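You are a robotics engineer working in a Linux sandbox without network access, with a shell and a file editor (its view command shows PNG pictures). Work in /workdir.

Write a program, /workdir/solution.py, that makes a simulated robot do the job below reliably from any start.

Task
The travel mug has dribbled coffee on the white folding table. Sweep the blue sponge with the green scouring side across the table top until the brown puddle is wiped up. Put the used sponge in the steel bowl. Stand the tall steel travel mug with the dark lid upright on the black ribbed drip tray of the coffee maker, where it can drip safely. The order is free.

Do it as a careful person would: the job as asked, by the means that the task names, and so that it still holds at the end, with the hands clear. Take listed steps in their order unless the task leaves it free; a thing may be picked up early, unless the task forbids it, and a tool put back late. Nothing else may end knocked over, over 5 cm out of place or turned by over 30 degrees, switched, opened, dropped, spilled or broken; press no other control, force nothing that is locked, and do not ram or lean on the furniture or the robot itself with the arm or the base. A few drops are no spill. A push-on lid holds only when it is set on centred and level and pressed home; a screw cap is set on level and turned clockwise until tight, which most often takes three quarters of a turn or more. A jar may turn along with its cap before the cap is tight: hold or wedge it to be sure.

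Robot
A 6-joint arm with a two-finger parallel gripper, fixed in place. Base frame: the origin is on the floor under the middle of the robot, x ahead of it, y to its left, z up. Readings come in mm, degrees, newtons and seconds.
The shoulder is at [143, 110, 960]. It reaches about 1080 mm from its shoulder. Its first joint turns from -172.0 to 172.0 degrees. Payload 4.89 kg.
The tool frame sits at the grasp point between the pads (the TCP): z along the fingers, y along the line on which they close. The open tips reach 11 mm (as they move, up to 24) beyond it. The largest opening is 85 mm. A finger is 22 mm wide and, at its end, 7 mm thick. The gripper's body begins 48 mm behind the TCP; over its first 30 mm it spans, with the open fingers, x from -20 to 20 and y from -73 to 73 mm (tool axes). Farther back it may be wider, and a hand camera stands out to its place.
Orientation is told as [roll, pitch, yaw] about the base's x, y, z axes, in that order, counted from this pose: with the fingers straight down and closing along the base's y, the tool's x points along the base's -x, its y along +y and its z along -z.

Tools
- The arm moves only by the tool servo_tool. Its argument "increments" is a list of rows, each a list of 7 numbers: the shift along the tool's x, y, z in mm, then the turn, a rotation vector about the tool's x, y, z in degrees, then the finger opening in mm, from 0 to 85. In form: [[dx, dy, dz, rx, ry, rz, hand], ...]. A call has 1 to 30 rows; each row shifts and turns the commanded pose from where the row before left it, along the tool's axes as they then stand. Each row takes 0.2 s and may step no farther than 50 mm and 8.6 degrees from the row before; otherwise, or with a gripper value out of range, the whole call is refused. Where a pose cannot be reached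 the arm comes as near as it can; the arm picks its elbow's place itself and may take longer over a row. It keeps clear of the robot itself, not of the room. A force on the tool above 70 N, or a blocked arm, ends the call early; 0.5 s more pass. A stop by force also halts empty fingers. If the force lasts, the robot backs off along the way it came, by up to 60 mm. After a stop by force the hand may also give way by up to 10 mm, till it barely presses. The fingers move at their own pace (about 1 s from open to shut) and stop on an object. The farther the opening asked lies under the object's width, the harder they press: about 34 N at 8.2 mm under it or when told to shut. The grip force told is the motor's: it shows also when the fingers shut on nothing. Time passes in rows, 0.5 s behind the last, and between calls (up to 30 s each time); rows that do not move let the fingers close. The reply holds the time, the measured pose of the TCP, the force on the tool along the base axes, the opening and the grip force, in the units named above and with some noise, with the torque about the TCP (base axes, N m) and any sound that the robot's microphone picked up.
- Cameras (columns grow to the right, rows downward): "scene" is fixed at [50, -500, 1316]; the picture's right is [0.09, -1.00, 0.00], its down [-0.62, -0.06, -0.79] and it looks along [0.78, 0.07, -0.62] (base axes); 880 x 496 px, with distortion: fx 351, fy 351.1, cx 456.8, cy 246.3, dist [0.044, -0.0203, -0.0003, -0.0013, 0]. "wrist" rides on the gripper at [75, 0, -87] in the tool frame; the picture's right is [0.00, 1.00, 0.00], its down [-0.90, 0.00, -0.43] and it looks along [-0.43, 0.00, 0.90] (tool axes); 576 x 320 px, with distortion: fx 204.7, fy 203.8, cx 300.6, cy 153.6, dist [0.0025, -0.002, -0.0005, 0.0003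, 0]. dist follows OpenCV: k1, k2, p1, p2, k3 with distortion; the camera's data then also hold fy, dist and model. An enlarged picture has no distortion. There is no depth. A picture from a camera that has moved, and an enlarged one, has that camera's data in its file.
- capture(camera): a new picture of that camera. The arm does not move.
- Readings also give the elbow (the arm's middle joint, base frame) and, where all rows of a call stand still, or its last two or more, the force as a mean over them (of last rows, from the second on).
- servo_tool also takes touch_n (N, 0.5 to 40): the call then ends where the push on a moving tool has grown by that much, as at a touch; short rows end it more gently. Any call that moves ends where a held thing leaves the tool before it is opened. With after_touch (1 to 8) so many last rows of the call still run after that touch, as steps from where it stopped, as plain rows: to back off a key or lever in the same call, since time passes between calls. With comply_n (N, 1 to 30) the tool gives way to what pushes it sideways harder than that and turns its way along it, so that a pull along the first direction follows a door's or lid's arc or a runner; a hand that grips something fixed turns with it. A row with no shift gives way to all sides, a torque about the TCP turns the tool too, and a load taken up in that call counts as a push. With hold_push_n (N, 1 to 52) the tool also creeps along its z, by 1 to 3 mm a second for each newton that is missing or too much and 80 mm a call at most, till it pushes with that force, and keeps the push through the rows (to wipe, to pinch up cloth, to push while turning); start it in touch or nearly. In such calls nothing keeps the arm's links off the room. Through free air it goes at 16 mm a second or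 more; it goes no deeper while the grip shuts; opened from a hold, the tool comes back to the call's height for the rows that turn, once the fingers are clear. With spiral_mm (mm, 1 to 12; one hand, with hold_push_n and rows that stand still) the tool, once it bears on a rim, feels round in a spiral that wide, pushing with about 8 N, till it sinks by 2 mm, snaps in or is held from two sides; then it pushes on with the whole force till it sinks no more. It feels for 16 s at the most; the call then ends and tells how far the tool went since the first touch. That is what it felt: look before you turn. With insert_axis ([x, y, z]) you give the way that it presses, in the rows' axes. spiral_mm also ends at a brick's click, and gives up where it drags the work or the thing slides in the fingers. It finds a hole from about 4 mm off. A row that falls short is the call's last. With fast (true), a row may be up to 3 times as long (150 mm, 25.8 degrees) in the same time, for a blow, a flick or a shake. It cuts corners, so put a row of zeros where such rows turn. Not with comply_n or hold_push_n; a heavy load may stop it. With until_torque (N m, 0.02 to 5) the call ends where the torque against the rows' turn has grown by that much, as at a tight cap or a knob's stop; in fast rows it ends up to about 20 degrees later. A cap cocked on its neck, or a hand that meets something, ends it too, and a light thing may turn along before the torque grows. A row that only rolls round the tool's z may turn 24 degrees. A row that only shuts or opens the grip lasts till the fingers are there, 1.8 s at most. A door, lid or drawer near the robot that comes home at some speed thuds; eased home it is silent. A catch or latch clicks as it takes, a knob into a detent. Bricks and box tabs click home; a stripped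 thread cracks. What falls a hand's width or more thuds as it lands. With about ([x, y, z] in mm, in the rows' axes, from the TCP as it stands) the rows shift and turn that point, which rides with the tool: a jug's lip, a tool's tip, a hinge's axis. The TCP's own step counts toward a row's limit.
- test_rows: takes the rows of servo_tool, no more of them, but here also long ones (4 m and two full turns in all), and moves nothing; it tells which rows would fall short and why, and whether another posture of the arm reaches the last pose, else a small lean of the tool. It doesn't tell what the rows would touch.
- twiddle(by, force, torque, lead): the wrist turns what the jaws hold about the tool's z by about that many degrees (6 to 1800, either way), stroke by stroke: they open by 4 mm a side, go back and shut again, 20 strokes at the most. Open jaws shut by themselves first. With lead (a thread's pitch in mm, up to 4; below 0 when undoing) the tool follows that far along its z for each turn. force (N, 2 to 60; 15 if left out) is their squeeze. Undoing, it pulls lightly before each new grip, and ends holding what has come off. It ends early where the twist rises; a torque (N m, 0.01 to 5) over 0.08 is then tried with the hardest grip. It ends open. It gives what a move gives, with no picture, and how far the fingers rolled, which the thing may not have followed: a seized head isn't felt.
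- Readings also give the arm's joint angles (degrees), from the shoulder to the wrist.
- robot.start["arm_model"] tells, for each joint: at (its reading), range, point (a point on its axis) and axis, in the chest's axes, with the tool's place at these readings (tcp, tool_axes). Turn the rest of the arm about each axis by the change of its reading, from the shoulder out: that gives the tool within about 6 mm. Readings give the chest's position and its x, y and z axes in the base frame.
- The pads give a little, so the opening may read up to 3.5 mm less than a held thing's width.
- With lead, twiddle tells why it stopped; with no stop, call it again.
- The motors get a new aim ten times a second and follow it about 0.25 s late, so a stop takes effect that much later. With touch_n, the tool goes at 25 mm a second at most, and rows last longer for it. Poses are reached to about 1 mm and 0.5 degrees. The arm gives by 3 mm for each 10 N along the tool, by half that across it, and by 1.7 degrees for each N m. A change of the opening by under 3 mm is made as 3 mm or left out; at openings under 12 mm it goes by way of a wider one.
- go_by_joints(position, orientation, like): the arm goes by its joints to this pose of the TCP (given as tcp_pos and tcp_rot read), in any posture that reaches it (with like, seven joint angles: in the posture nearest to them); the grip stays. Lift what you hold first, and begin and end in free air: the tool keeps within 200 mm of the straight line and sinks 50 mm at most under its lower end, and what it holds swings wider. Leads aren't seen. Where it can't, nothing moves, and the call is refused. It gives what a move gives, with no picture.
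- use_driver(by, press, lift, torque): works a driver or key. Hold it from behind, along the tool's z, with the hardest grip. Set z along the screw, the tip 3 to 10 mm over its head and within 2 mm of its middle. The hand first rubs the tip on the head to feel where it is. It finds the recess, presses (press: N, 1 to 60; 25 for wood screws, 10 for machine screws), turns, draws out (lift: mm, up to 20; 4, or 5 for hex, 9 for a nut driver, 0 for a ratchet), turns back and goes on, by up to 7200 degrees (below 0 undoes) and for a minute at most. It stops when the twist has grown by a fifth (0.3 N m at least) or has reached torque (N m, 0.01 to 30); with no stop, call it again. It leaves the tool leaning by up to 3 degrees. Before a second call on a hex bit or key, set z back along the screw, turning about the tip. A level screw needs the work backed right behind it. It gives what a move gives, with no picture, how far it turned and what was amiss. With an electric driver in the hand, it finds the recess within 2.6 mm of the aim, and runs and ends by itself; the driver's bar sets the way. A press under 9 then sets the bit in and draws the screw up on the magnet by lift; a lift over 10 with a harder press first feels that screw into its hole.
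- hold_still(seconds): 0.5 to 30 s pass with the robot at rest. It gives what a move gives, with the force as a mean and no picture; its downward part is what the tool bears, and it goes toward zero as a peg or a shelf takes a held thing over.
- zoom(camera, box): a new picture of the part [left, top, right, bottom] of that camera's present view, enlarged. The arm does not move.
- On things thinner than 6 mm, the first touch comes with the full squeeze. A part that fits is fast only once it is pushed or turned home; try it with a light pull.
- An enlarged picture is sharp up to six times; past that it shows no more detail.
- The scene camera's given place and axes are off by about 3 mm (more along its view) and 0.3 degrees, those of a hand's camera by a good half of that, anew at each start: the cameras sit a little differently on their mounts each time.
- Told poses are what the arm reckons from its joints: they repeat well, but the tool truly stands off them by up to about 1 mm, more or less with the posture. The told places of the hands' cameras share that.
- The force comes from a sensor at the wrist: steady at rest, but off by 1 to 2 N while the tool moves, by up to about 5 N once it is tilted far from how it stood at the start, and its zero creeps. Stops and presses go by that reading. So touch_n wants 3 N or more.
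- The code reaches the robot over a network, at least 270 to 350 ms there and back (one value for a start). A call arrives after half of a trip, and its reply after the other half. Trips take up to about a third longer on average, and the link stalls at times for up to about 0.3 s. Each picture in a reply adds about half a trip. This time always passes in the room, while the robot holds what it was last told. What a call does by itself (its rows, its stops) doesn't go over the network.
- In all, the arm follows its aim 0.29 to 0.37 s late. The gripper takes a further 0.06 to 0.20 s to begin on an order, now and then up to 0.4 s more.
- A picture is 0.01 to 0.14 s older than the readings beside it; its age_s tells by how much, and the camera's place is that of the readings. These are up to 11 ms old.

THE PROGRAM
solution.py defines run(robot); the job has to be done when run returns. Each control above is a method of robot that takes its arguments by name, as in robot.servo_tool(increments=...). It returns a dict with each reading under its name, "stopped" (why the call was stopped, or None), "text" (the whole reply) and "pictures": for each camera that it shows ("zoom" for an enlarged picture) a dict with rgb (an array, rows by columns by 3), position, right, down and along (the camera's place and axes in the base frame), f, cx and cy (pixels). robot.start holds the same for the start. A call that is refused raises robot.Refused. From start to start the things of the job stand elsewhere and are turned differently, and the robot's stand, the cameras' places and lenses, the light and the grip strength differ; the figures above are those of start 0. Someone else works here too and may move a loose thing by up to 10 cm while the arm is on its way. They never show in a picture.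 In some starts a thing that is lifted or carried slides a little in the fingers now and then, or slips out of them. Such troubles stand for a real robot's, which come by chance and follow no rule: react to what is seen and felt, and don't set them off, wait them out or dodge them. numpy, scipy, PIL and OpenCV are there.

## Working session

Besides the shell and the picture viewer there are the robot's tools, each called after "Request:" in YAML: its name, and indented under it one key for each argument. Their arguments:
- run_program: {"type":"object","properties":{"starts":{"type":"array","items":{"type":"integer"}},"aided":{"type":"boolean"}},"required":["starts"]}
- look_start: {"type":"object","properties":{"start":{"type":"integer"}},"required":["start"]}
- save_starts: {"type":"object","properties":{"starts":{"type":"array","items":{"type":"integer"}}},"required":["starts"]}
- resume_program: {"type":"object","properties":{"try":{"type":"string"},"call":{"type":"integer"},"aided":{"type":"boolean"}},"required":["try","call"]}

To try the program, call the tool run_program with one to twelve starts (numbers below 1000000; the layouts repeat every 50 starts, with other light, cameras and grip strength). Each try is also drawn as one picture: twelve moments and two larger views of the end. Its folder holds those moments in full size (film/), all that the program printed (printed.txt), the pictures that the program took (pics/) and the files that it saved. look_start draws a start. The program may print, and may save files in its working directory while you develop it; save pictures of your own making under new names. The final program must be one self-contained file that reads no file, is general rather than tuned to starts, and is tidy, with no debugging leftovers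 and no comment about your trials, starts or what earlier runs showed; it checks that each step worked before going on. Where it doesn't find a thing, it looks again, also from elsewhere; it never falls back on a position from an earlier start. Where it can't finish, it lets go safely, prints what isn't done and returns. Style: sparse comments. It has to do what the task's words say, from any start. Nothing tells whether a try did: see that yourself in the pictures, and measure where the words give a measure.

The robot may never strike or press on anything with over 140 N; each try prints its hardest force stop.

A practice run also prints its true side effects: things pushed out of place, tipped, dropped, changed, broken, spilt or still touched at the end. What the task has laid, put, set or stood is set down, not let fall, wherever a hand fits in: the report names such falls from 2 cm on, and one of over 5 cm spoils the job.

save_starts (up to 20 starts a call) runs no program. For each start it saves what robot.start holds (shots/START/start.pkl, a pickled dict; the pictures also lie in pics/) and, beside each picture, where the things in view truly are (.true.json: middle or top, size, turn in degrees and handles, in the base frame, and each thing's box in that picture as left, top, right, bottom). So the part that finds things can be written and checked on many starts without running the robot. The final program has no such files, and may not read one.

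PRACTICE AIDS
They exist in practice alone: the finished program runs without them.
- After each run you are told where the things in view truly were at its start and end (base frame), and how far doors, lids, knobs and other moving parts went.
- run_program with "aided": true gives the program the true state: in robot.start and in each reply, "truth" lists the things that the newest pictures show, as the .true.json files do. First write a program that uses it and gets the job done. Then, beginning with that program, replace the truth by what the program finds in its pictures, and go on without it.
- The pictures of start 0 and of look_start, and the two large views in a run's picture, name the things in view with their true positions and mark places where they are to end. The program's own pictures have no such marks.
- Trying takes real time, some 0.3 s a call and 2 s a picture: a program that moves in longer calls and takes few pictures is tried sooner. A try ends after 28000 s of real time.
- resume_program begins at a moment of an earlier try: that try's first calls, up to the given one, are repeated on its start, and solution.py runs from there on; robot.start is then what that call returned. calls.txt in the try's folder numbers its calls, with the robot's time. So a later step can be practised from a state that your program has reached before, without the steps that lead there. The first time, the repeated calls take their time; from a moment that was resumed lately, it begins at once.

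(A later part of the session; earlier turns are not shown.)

View /tmp/m0.png

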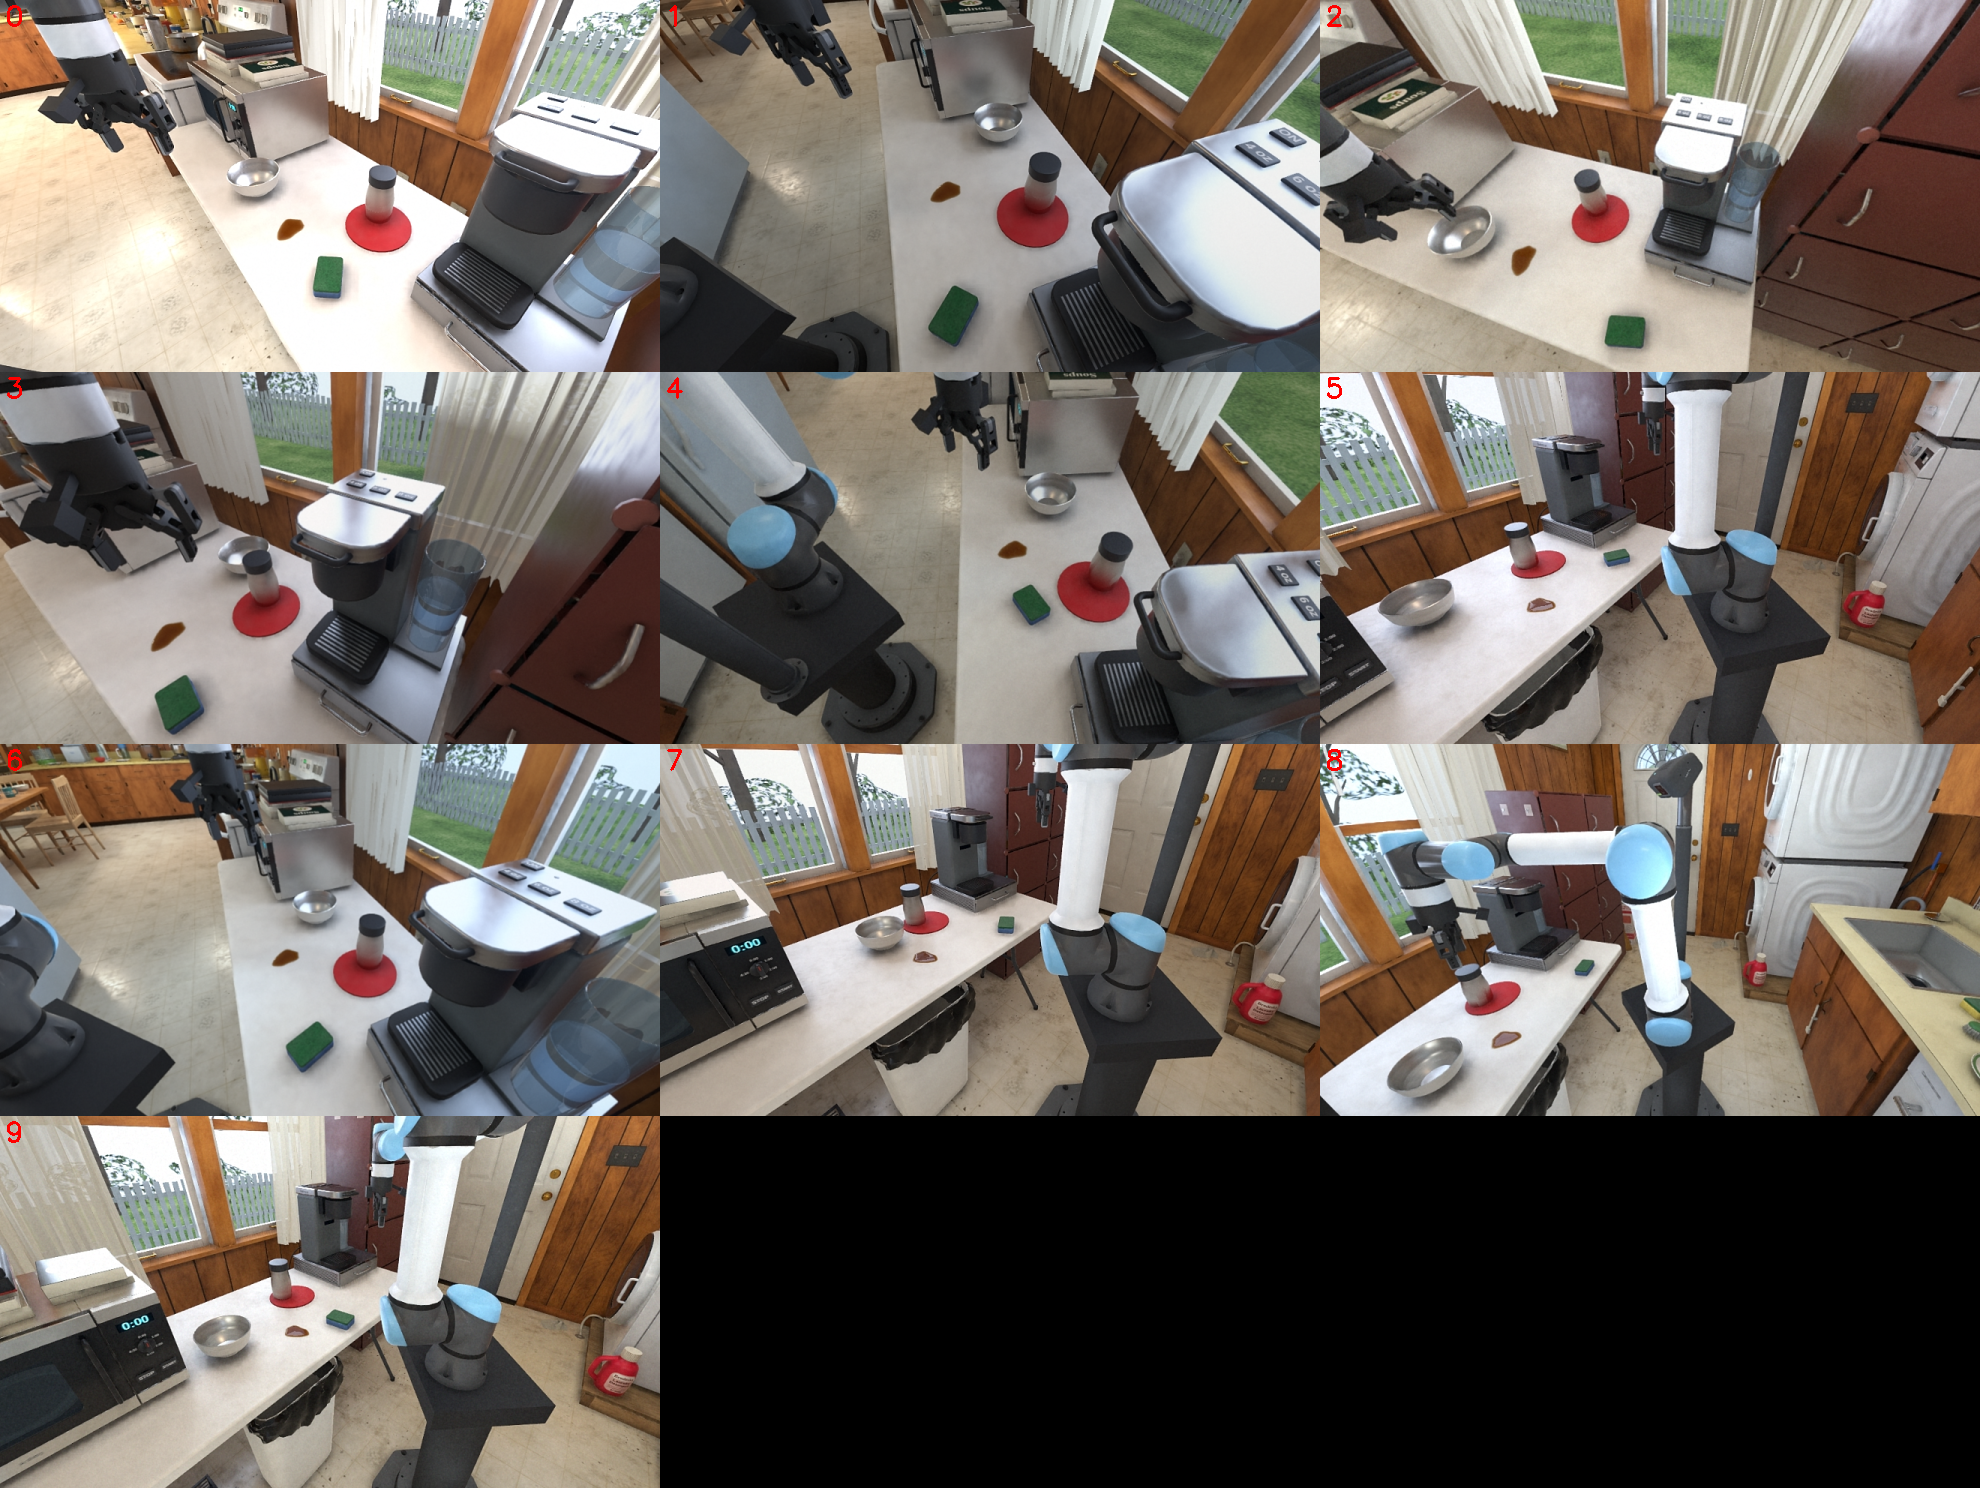

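View /tmp/m1.png

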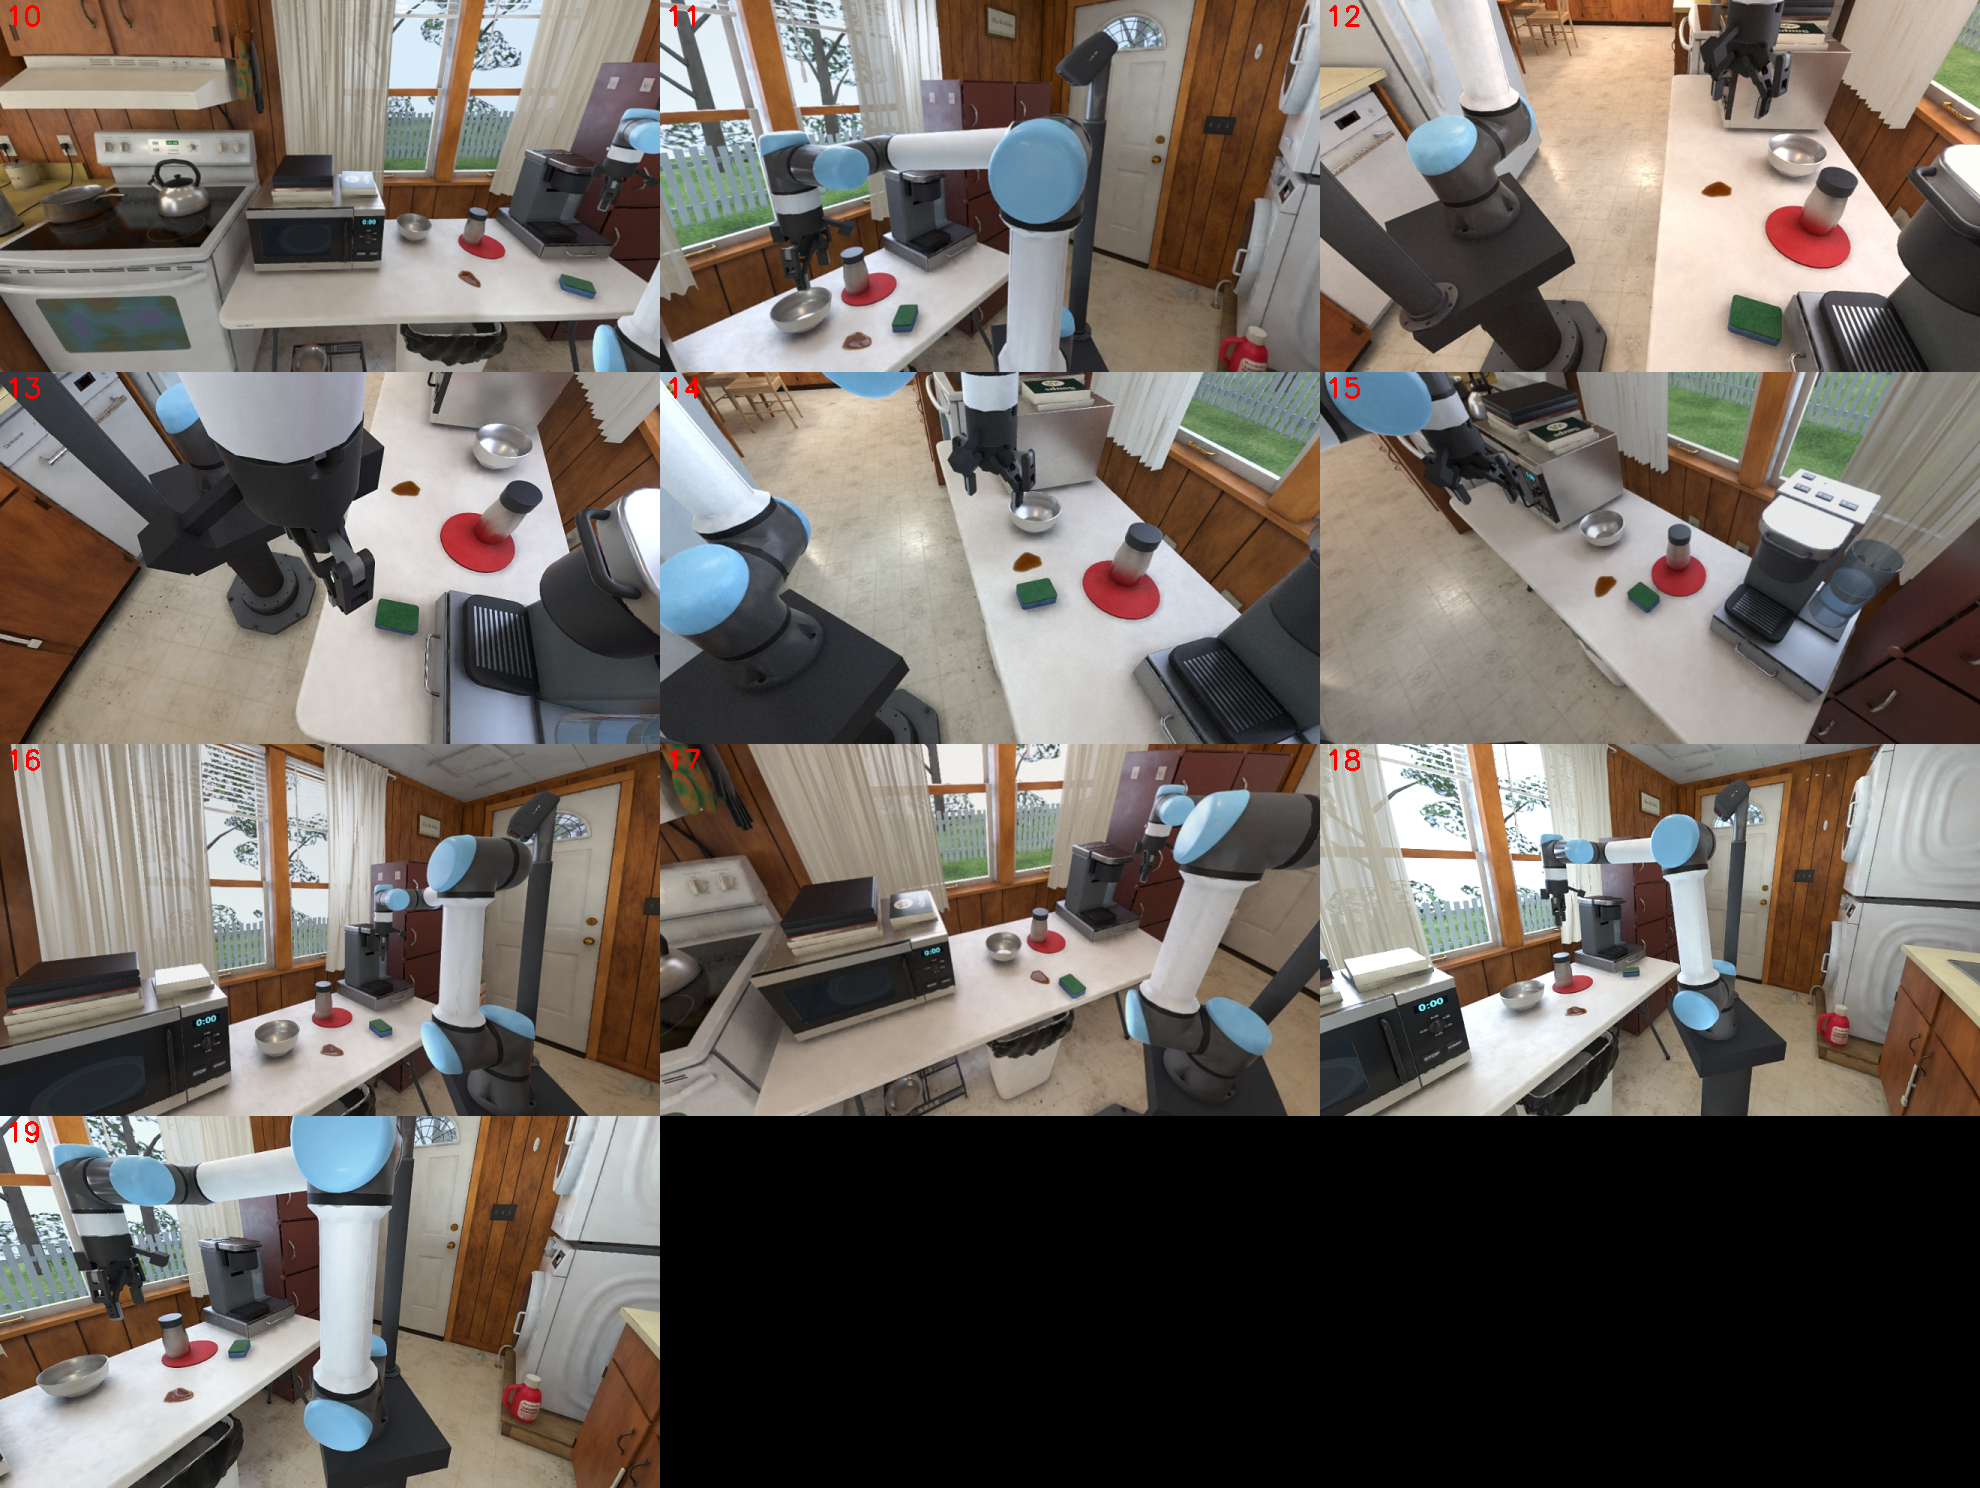

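View /tmp/m2.png

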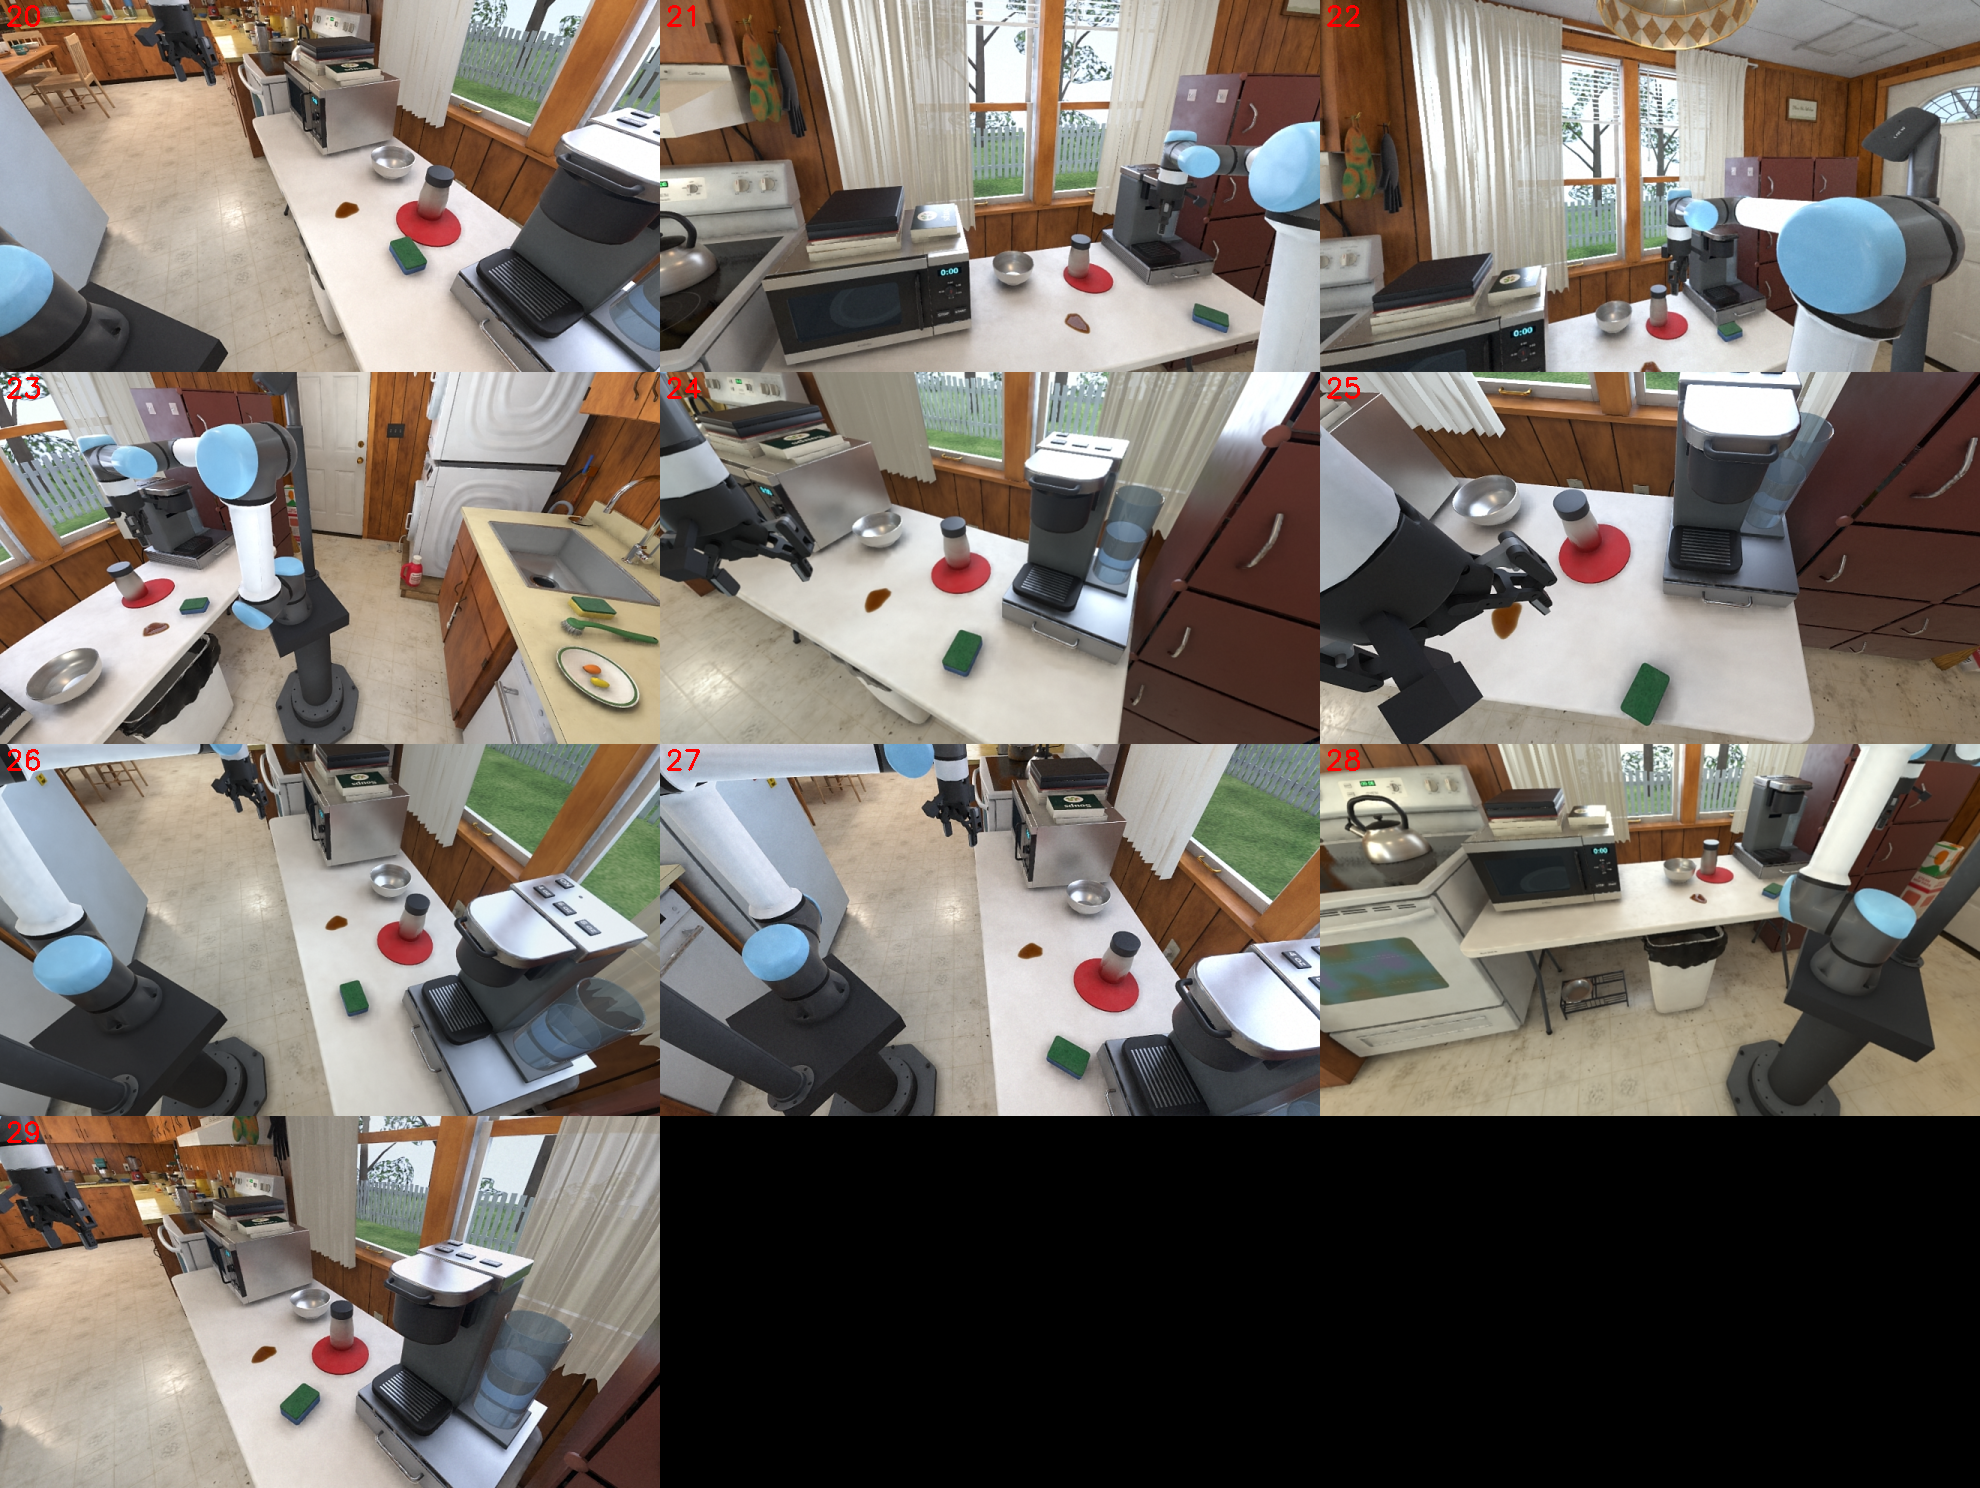

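```bash
cd /workdir; python3 - <<'E'
import pickle,numpy as np,cv2,json
ims=[]
for i in range(0,20):
    s=pickle.load(open(f'/workdir/shots/{i}/start.pkl','rb'))
    im=cv2.resize(s['pictures']['wrist']['rgb'][:,:,::-1],(486,270),interpolation=cv2.INTER_AREA).copy()
    cv2.putText(im,str(i),(5,25),0,0.9,(0,0,255),2)
    ims.append(im)
cv2.imwrite(f'/tmp/w.png',np.vstack([np.hstack(ims[j:j+4]) for j in range(0,20,4)]))
for i in (3,10,16,17):
    th={}
    for c in('scene','wrist'):
        for t in json.load(open(f'shots/{i}/pics/000_{c}.true.json'))['things']: th[t['name']]=t
    print(i)
    for t in th.values(): print('  ',t)
E
```

```text
3
   {'name': 'sponge', 'centre': [341.0, -352.0, 736.0], 'corners': [[318.0, -401.0, 723.0], [395.0, -354.0, 723.0], [363.0, -303.0, 723.0], [287.0, -350.0, 737.0]], 'top_z': 752.0, 'box': [324, 60, 371, 115]}
   {'name': 'steel bowl', 'centre': [798.0, -453.0, 760.0], 'size': [170.0, 162.0, 81.0], 'yaw': 51.0, 'tilt': 0, 'foot_top_z': [720.0, 801.0], 'box': [272, 226, 331, 277]}
   {'name': 'travel mug', 'centre': [622.0, -523.0, 806.0], 'size': [86.0, 84.0, 160.0], 'yaw': 135.0, 'tilt': 0, 'foot_top_z': [726.0, 886.0], 'box': [255, 180, 291, 223]}
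   {'name': 'coffee maker drip tray', 'top': [357.0, -724.0, 820.0], 'size': [70.0, 70.0], 'yaw': -135.0}
   {'name': 'coffee maker lid', 'centre': [356.0, -723.0, 1128.0], 'handles': [[297.0, -664.0, 1128.0]], 'moves': 'turns', 'axis': [0.71, 0.71, 0.0], 'pivot': [398.0, -765.0, 1142.0], 'now': -0.0, 'shut_open': [0.0, 80.0]}
   {'name': 'small cup key', 'centre': [462.0, -762.0, 1146.0], 'handles': [[462.0, -762.0, 1148.0]], 'moves': 'slides', 'axis': [0.0, 0.0, -1.0], 'now': -0.0, 'shut_open': [0.0, 2.0]}
   {'name': 'medium cup key', 'centre': [428.0, -795.0, 1146.0], 'handles': [[428.0, -795.0, 1148.0]], 'moves': 'slides', 'axis': [0.0, 0.0, -1.0], 'now': -0.0, 'shut_open': [0.0, 2.0]}
   {'name': 'travel mug lid', 'centre': [622.0, -523.0, 874.0], 'size': [77.0, 77.0, 30.0], 'yaw': 135.0, 'tilt': 0, 'foot_top_z': [859.0, 889.0], 'box': [250, 215, 287, 251]}
   {'name': 'coffee maker power key', 'centre': [506.0, -795.0, 1146.0], 'handles': [[506.0, -795.0, 1148.0]], 'moves': 'slides', 'axis': [0.0, 0.0, -1.0], 'now': -0.0, 'shut_open': [0.0, 2.0]}
   {'name': 'large cup key', 'centre': [395.0, -828.0, 1146.0], 'handles': [[395.0, -828.0, 1148.0]], 'moves': 'slides', 'axis': [0.0, 0.0, -1.0], 'now': -0.0, 'shut_open': [0.0, 2.0]}
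   {'name': 'pod coffee maker', 'centre': [363.0, -807.0, 971.0], 'size': [286.0, 248.0, 346.0], 'yaw': -135.0, 'tilt': 0, 'foot_top_z': [798.0, 1144.0], 'box': [-3, 46, 210, 323]}
10
   {'name': 'sponge', 'centre': [268.0, -515.0, 736.0], 'corners': [[232.0, -555.0, 737.0], [319.0, -534.0, 749.0], [304.0, -476.0, 723.0], [217.0, -497.0, 723.0]], 'top_z': 752.0, 'box': [274, 52, 318, 109]}
   {'name': 'steel bowl', 'centre': [892.0, -402.0, 760.0], 'size': [170.0, 162.0, 81.0], 'yaw': -169.0, 'tilt': 0, 'foot_top_z': [720.0, 801.0], 'box': [307, 267, 364, 307]}
   {'name': 'travel mug', 'centre': [658.0, -559.0, 806.0], 'size': [86.0, 84.0, 160.0], 'yaw': 135.0, 'tilt': 0, 'foot_top_z': [726.0, 886.0], 'box': [263, 214, 297, 263]}
   {'name': 'coffee maker drip tray', 'top': [393.0, -760.0, 820.0], 'size': [70.0, 70.0], 'yaw': -135.0}
   {'name': 'coffee maker lid', 'centre': [391.0, -758.0, 1128.0], 'handles': [[332.0, -699.0, 1128.0]], 'moves': 'turns', 'axis': [0.71, 0.71, 0.0], 'pivot': [433.0, -800.0, 1142.0], 'now': -0.0, 'shut_open': [0.0, 80.0]}
   {'name': 'small cup key', 'centre': [497.0, -797.0, 1146.0], 'handles': [[497.0, -797.0, 1148.0]], 'moves': 'slides', 'axis': [0.0, 0.0, -1.0], 'now': -0.0, 'shut_open': [0.0, 2.0]}
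   {'name': 'medium cup key', 'centre': [464.0, -830.0, 1146.0], 'handles': [[464.0, -830.0, 1148.0]], 'moves': 'slides', 'axis': [0.0, 0.0, -1.0], 'now': -0.0, 'shut_open': [0.0, 2.0]}
   {'name': 'pod coffee maker', 'centre': [398.0, -842.0, 971.0], 'size': [286.0, 248.0, 346.0], 'yaw': -135.0, 'tilt': 0, 'foot_top_z': [798.0, 1144.0], 'box': [-4, 101, 221, 323]}
   {'name': 'large cup key', 'centre': [431.0, -863.0, 1146.0], 'handles': [[431.0, -863.0, 1148.0]], 'moves': 'slides', 'axis': [0.0, 0.0, -1.0], 'now': -0.0, 'shut_open': [0.0, 2.0]}
   {'name': 'coffee pod', 'centre': [293.0, -795.0, 750.0], 'size': [49.0, 49.0, 44.0], 'yaw': -151.0, 'tilt': 0, 'foot_top_z': [728.0, 772.0], 'box': [154, 85, 171, 98]}
   {'name': 'coffee maker power key', 'centre': [542.0, -830.0, 1146.0], 'handles': [[542.0, -830.0, 1148.0]], 'moves': 'slides', 'axis': [0.0, 0.0, -1.0], 'now': -0.0, 'shut_open': [0.0, 2.0]}
   {'name': 'travel mug lid', 'centre': [658.0, -559.0, 874.0], 'size': [77.0, 77.0, 30.0], 'yaw': 135.0, 'tilt': 0, 'foot_top_z': [859.0, 889.0], 'box': [259, 256, 295, 292]}
16
   {'name': 'sponge', 'centre': [350.0, -419.0, 736.0], 'corners': [[349.0, -473.0, 723.0], [399.0, -441.0, 723.0], [351.0, -365.0, 749.0], [301.0, -398.0, 723.0]], 'top_z': 752.0, 'box': [268, 73, 325, 126]}
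   {'name': 'steel bowl', 'centre': [750.0, -243.0, 760.0], 'size': [170.0, 162.0, 81.0], 'yaw': 47.0, 'tilt': 0, 'foot_top_z': [720.0, 801.0], 'box': [334, 229, 400, 286]}
   {'name': 'travel mug', 'centre': [622.0, -523.0, 806.0], 'size': [86.0, 84.0, 160.0], 'yaw': 135.0, 'tilt': 0, 'foot_top_z': [726.0, 886.0], 'box': [230, 193, 273, 247]}
   {'name': 'coffee maker drip tray', 'top': [357.0, -724.0, 820.0], 'size': [70.0, 70.0], 'yaw': -135.0}
   {'name': 'coffee maker lid', 'centre': [356.0, -723.0, 1128.0], 'handles': [[297.0, -664.0, 1128.0]], 'moves': 'turns', 'axis': [0.71, 0.71, 0.0], 'pivot': [398.0, -765.0, 1142.0], 'now': -0.0, 'shut_open': [0.0, 80.0]}
   {'name': 'travel mug lid', 'centre': [622.0, -523.0, 874.0], 'size': [77.0, 77.0, 30.0], 'yaw': 135.0, 'tilt': 0, 'foot_top_z': [859.0, 889.0], 'box': [221, 236, 265, 275]}
   {'name': 'coffee pod', 'centre': [308.0, -710.0, 750.0], 'size': [49.0, 49.0, 44.0], 'yaw': 172.0, 'tilt': 0, 'foot_top_z': [728.0, 772.0], 'box': [136, 67, 155, 82]}
   {'name': 'pod coffee maker', 'centre': [363.0, -807.0, 971.0], 'size': [286.0, 248.0, 346.0], 'yaw': -135.0, 'tilt': 0, 'foot_top_z': [798.0, 1144.0], 'box': [-3, 53, 175, 302]}
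   {'name': 'silicone trivet', 'centre': [580.0, -523.0, 723.0], 'size': [200.0, 200.0, 6.0], 'yaw': 135.0, 'tilt': 0, 'foot_top_z': [720.0, 726.0], 'box': [216, 155, 296, 220]}
17
   {'name': 'sponge', 'centre': [408.0, -245.0, 736.0], 'corners': [[354.0, -240.0, 723.0], [424.0, -297.0, 749.0], [462.0, -251.0, 723.0], [392.0, -194.0, 723.0]], 'top_z': 752.0, 'box': [396, 139, 445, 181]}
   {'name': 'steel bowl', 'centre': [742.0, -336.0, 760.0], 'size': [170.0, 162.0, 81.0], 'yaw': 124.0, 'tilt': 0, 'foot_top_z': [720.0, 801.0], 'box': [344, 237, 397, 286]}
   {'name': 'travel mug', 'centre': [622.0, -523.0, 806.0], 'size': [86.0, 84.0, 160.0], 'yaw': 135.0, 'tilt': 0, 'foot_top_z': [726.0, 886.0], 'box': [296, 209, 326, 253]}
   {'name': 'coffee maker drip tray', 'top': [357.0, -724.0, 820.0], 'size': [70.0, 70.0], 'yaw': -135.0}
   {'name': 'coffee maker lid', 'centre': [356.0, -723.0, 1128.0], 'handles': [[297.0, -664.0, 1128.0]], 'moves': 'turns', 'axis': [0.71, 0.71, 0.0], 'pivot': [398.0, -765.0, 1142.0], 'now': -0.0, 'shut_open': [0.0, 80.0], 'box': [-3, 253, 165, 323]}
   {'name': 'small cup key', 'centre': [462.0, -762.0, 1146.0], 'handles': [[462.0, -762.0, 1148.0]], 'moves': 'slides', 'axis': [0.0, 0.0, -1.0], 'now': -0.0, 'shut_open': [0.0, 2.0]}
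   {'name': 'medium cup key', 'centre': [429.0, -795.0, 1146.0], 'handles': [[429.0, -795.0, 1148.0]], 'moves': 'slides', 'axis': [0.0, 0.0, -1.0], 'now': -0.0, 'shut_open': [0.0, 2.0]}
   {'name': 'large cup key', 'centre': [395.0, -828.0, 1146.0], 'handles': [[395.0, -828.0, 1148.0]], 'moves': 'slides', 'axis': [0.0, 0.0, -1.0], 'now': -0.0, 'shut_open': [0.0, 2.0]}
   {'name': 'pod coffee maker', 'centre': [363.0, -807.0, 971.0], 'size': [286.0, 248.0, 346.0], 'yaw': -135.0, 'tilt': 0, 'foot_top_z': [798.0, 1144.0], 'box': [21, 110, 264, 294]}
   {'name': 'coffee maker water tank', 'centre': [343.0, -913.0, 932.0], 'size': [100.0, 96.0, 240.0], 'yaw': -135.0, 'tilt': 0, 'foot_top_z': [812.0, 1052.0], 'box': [-4, 128, 153, 258]}
   {'name': 'travel mug lid', 'centre': [622.0, -523.0, 874.0], 'size': [77.0, 77.0, 30.0], 'yaw': 135.0, 'tilt': 0, 'foot_top_z': [859.0, 889.0], 'box': [296, 248, 329, 280]}
```

View /tmp/w.png

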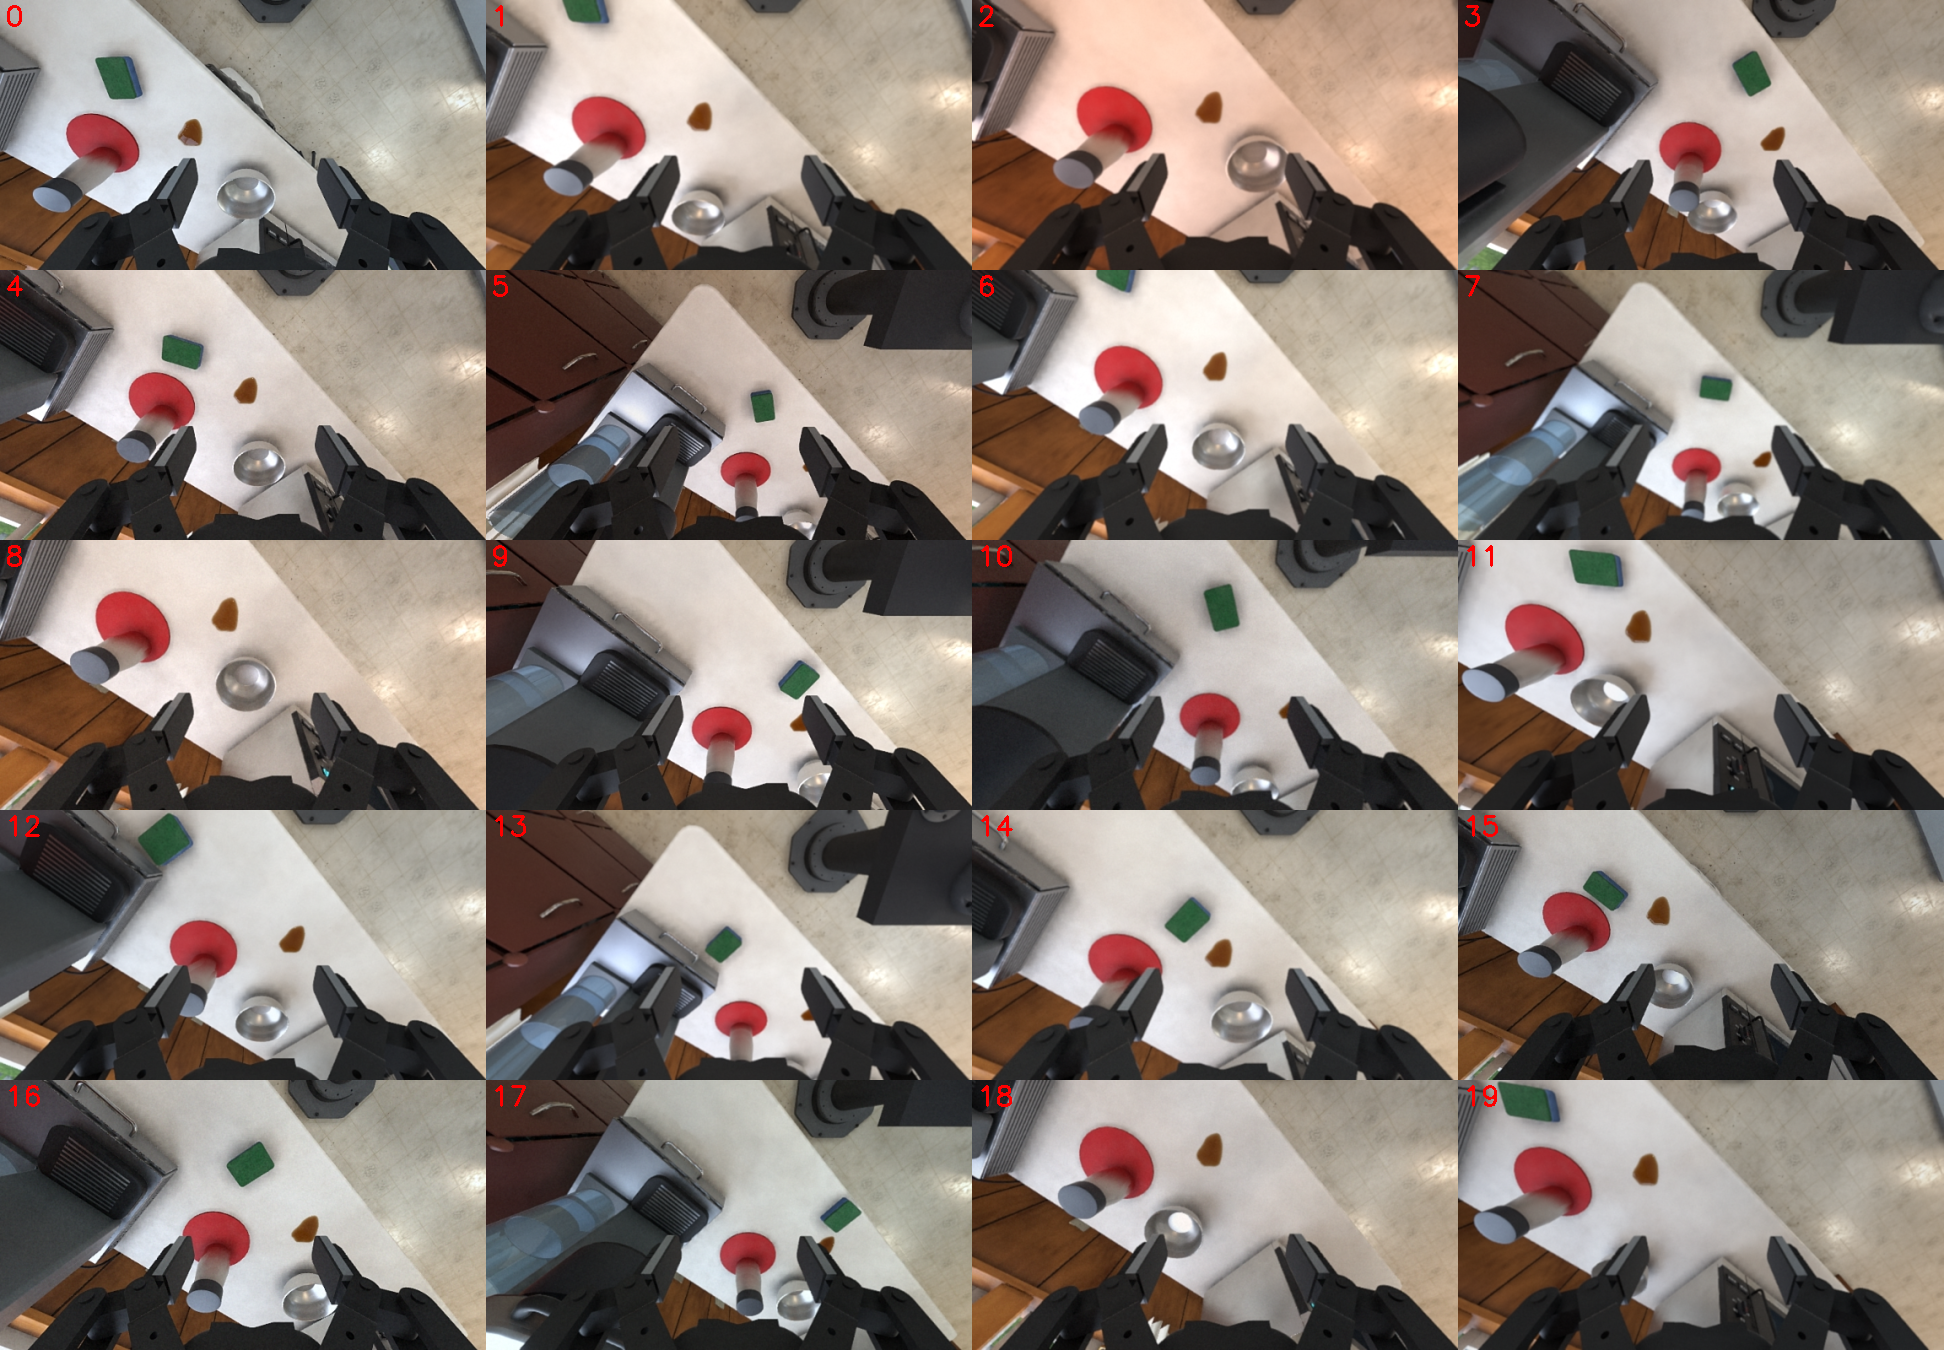

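```bash
mkdir -p /workdir/dev; cd /workdir/dev; cat > base.py <<'E'
import numpy as np, cv2
from scipy.spatial.transform import Rotation as Rot
R0=np.diag([-1.,1.,-1.])
def rot_of(rpy): return Rot.from_euler('xyz',rpy,degrees=True).as_matrix()@R0
def rpy_of(R): return Rot.from_matrix(R@R0).as_euler('xyz',degrees=True)
def unit(v): v=np.asarray(v,float); return v/np.linalg.norm(v)
def aim(head,dip,cam_up=True):
    h,d=np.radians(head),np.radians(dip)
    z=np.array([np.cos(h)*np.cos(d),np.sin(h)*np.cos(d),-np.sin(d)])
    x=np.array([np.cos(h)*np.sin(d),np.sin(h)*np.sin(d),np.cos(d)])
    if not cam_up: x=-x
    return np.column_stack([x,np.cross(z,x),z])
class Cam:
    def __init__(s,p):
        s.rgb=p.get('rgb'); s.c=np.array(p['position'],float)
        s.R=np.array([p['right'],p['down'],p['along']],float)
        s.K=np.array([[p['f'],0,p['cx']],[0,p.get('fy',p['f']),p['cy']],[0,0,1.]])
        d=p.get('dist'); s.d=np.zeros(5) if d is None else np.array(d,float)
    def px(s,P):
        P=np.asarray(P,float); q=(P-s.c)@s.R.T
        x,y=q[...,0]/q[...,2],q[...,1]/q[...,2]; r=x*x+y*y; k1,k2,p1,p2,k3=s.d
        g=1+r*(k1+r*(k2+r*k3))
        return np.stack([s.K[0,0]*(x*g+2*p1*x*y+p2*(r+2*x*x))+s.K[0,2],s.K[1,1]*(y*g+p1*(r+2*y*y)+2*p2*x*y)+s.K[1,2]],-1)
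    def rays(s,uv):
        n=cv2.undistortPoints(np.asarray(uv,float).reshape(-1,1,2),s.K,s.d).reshape(-1,2)
        return np.c_[n,np.ones(len(n))]@s.R
    def hit(s,uv,z):
        r=s.rays(uv); return s.c+r*((z-s.c[2])/r[:,2])[:,None]
class Arm:
    def __init__(s,start):
        m=start['arm_model']; s.at=np.array(m['at']); s.rng=np.array(m['range'])
        c=np.array(start['chest position'])
        s.pt=np.array(m['point'])+c; s.ax=np.array(m['axis']); s.tcp=np.array(m['tcp'])+c; s.Rt=np.array(m['tool_axes']).T
    def fk(s,q):
        R=np.eye(3); t=np.zeros(3); pts=[]; axs=[]
        for i in range(7):
            pts.append(R@s.pt[i]+t); axs.append(R@s.ax[i])
            Ri=Rot.from_rotvec(s.ax[i]*np.radians(q[i]-s.at[i])).as_matrix()
            t=t+R@(s.pt[i]-Ri@s.pt[i]); R=R@Ri
        return R@s.tcp+t,R@s.Rt,np.array(pts),np.array(axs)
    def ik(s,p,R,q):
        q=np.array(q,float)
        for _ in range(100):
            p1,R1,pts,axs=s.fk(q)
            e=np.r_[p-p1,300*Rot.from_matrix(R@R1.T).as_rotvec()]
            if np.linalg.norm(e)<0.05: break
            J=np.vstack([np.cross(axs,p1-pts).T,300*axs.T])
            d=J.T@np.linalg.solve(J@J.T+100*np.eye(6),e)
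            q+=np.degrees(d*min(1,0.3/np.abs(d).max()))
        return q,np.linalg.norm(e)
U=np.array([1,1,0])/2**.5; V=np.array([1,-1,0])/2**.5; Z=np.array([0,0,1.])
E
cat > /tmp/ortho.py <<'E'
import sys; sys.path.insert(0,'/workdir/dev')
from base import *
import pickle,json
def truth(i):
    th={}
    for c in('scene','wrist'):
        for t in json.load(open(f'/workdir/shots/{i}/pics/000_{c}.true.json'))['things']: th[t['name']]=t
    return th
if __name__=='__main__':
    ims=[]
    for i,c in((2,'scene'),(4,'scene'),(13,'wrist'),(17,'scene')):
        s=pickle.load(open(f'/workdir/shots/{i}/start.pkl','rb')); cam=Cam(s['pictures'][c]); th=truth(i)
        o=np.array(th['coffee maker drip tray']['top']); o[2]=720
        uu,vv=np.meshgrid(np.arange(1000,-400,-1.5),np.arange(400,-500,-1.5))
        P=o+uu[...,None]*U+vv[...,None]*V
        m=cam.px(P).astype(np.float32)
        im=cv2.remap(cam.rgb[:,:,::-1],m[...,0],m[...,1],cv2.INTER_LINEAR)
        f=lambda u,v:(int((1000-u)/1.5),int((400-v)/1.5))
        for u in range(-400,1000,100):
            cv2.line(im,f(u,400),f(u,-500),(255,255,0),1); cv2.putText(im,str(u),f(u,380),0,0.4,(0,0,255))
        for v in range(-500,400,100):
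            cv2.line(im,f(1000,v),f(-400,v),(255,255,0),1); cv2.putText(im,str(v),f(1000,v),0,0.4,(0,0,255))
        for j in range(30):
            t=truth(j); oj=np.array(t['coffee maker drip tray']['top'])
            for n,col in(('sponge',(0,255,0)),('steel bowl',(255,0,0))):
                d=np.array(t[n]['centre'])-oj; cv2.circle(im,f(d@U,d@V),3,col,-1)
        ims.append(im)
    cv2.imwrite('/tmp/o.png',np.vstack([np.hstack(ims[:2]),np.hstack(ims[2:])]))
    print(sorted({(round(np.array(truth(j)['coffee maker drip tray']['top'])@U),round(np.array(truth(j)['coffee maker drip tray']['top'])@V)) for j in range(30)}))
E
python3 /tmp/ortho.py
```

```text
[(-310, 765), (-310, 815), (-260, 764), (-260, 815), (-260, 865), (-210, 865), (-209, 815)]
```

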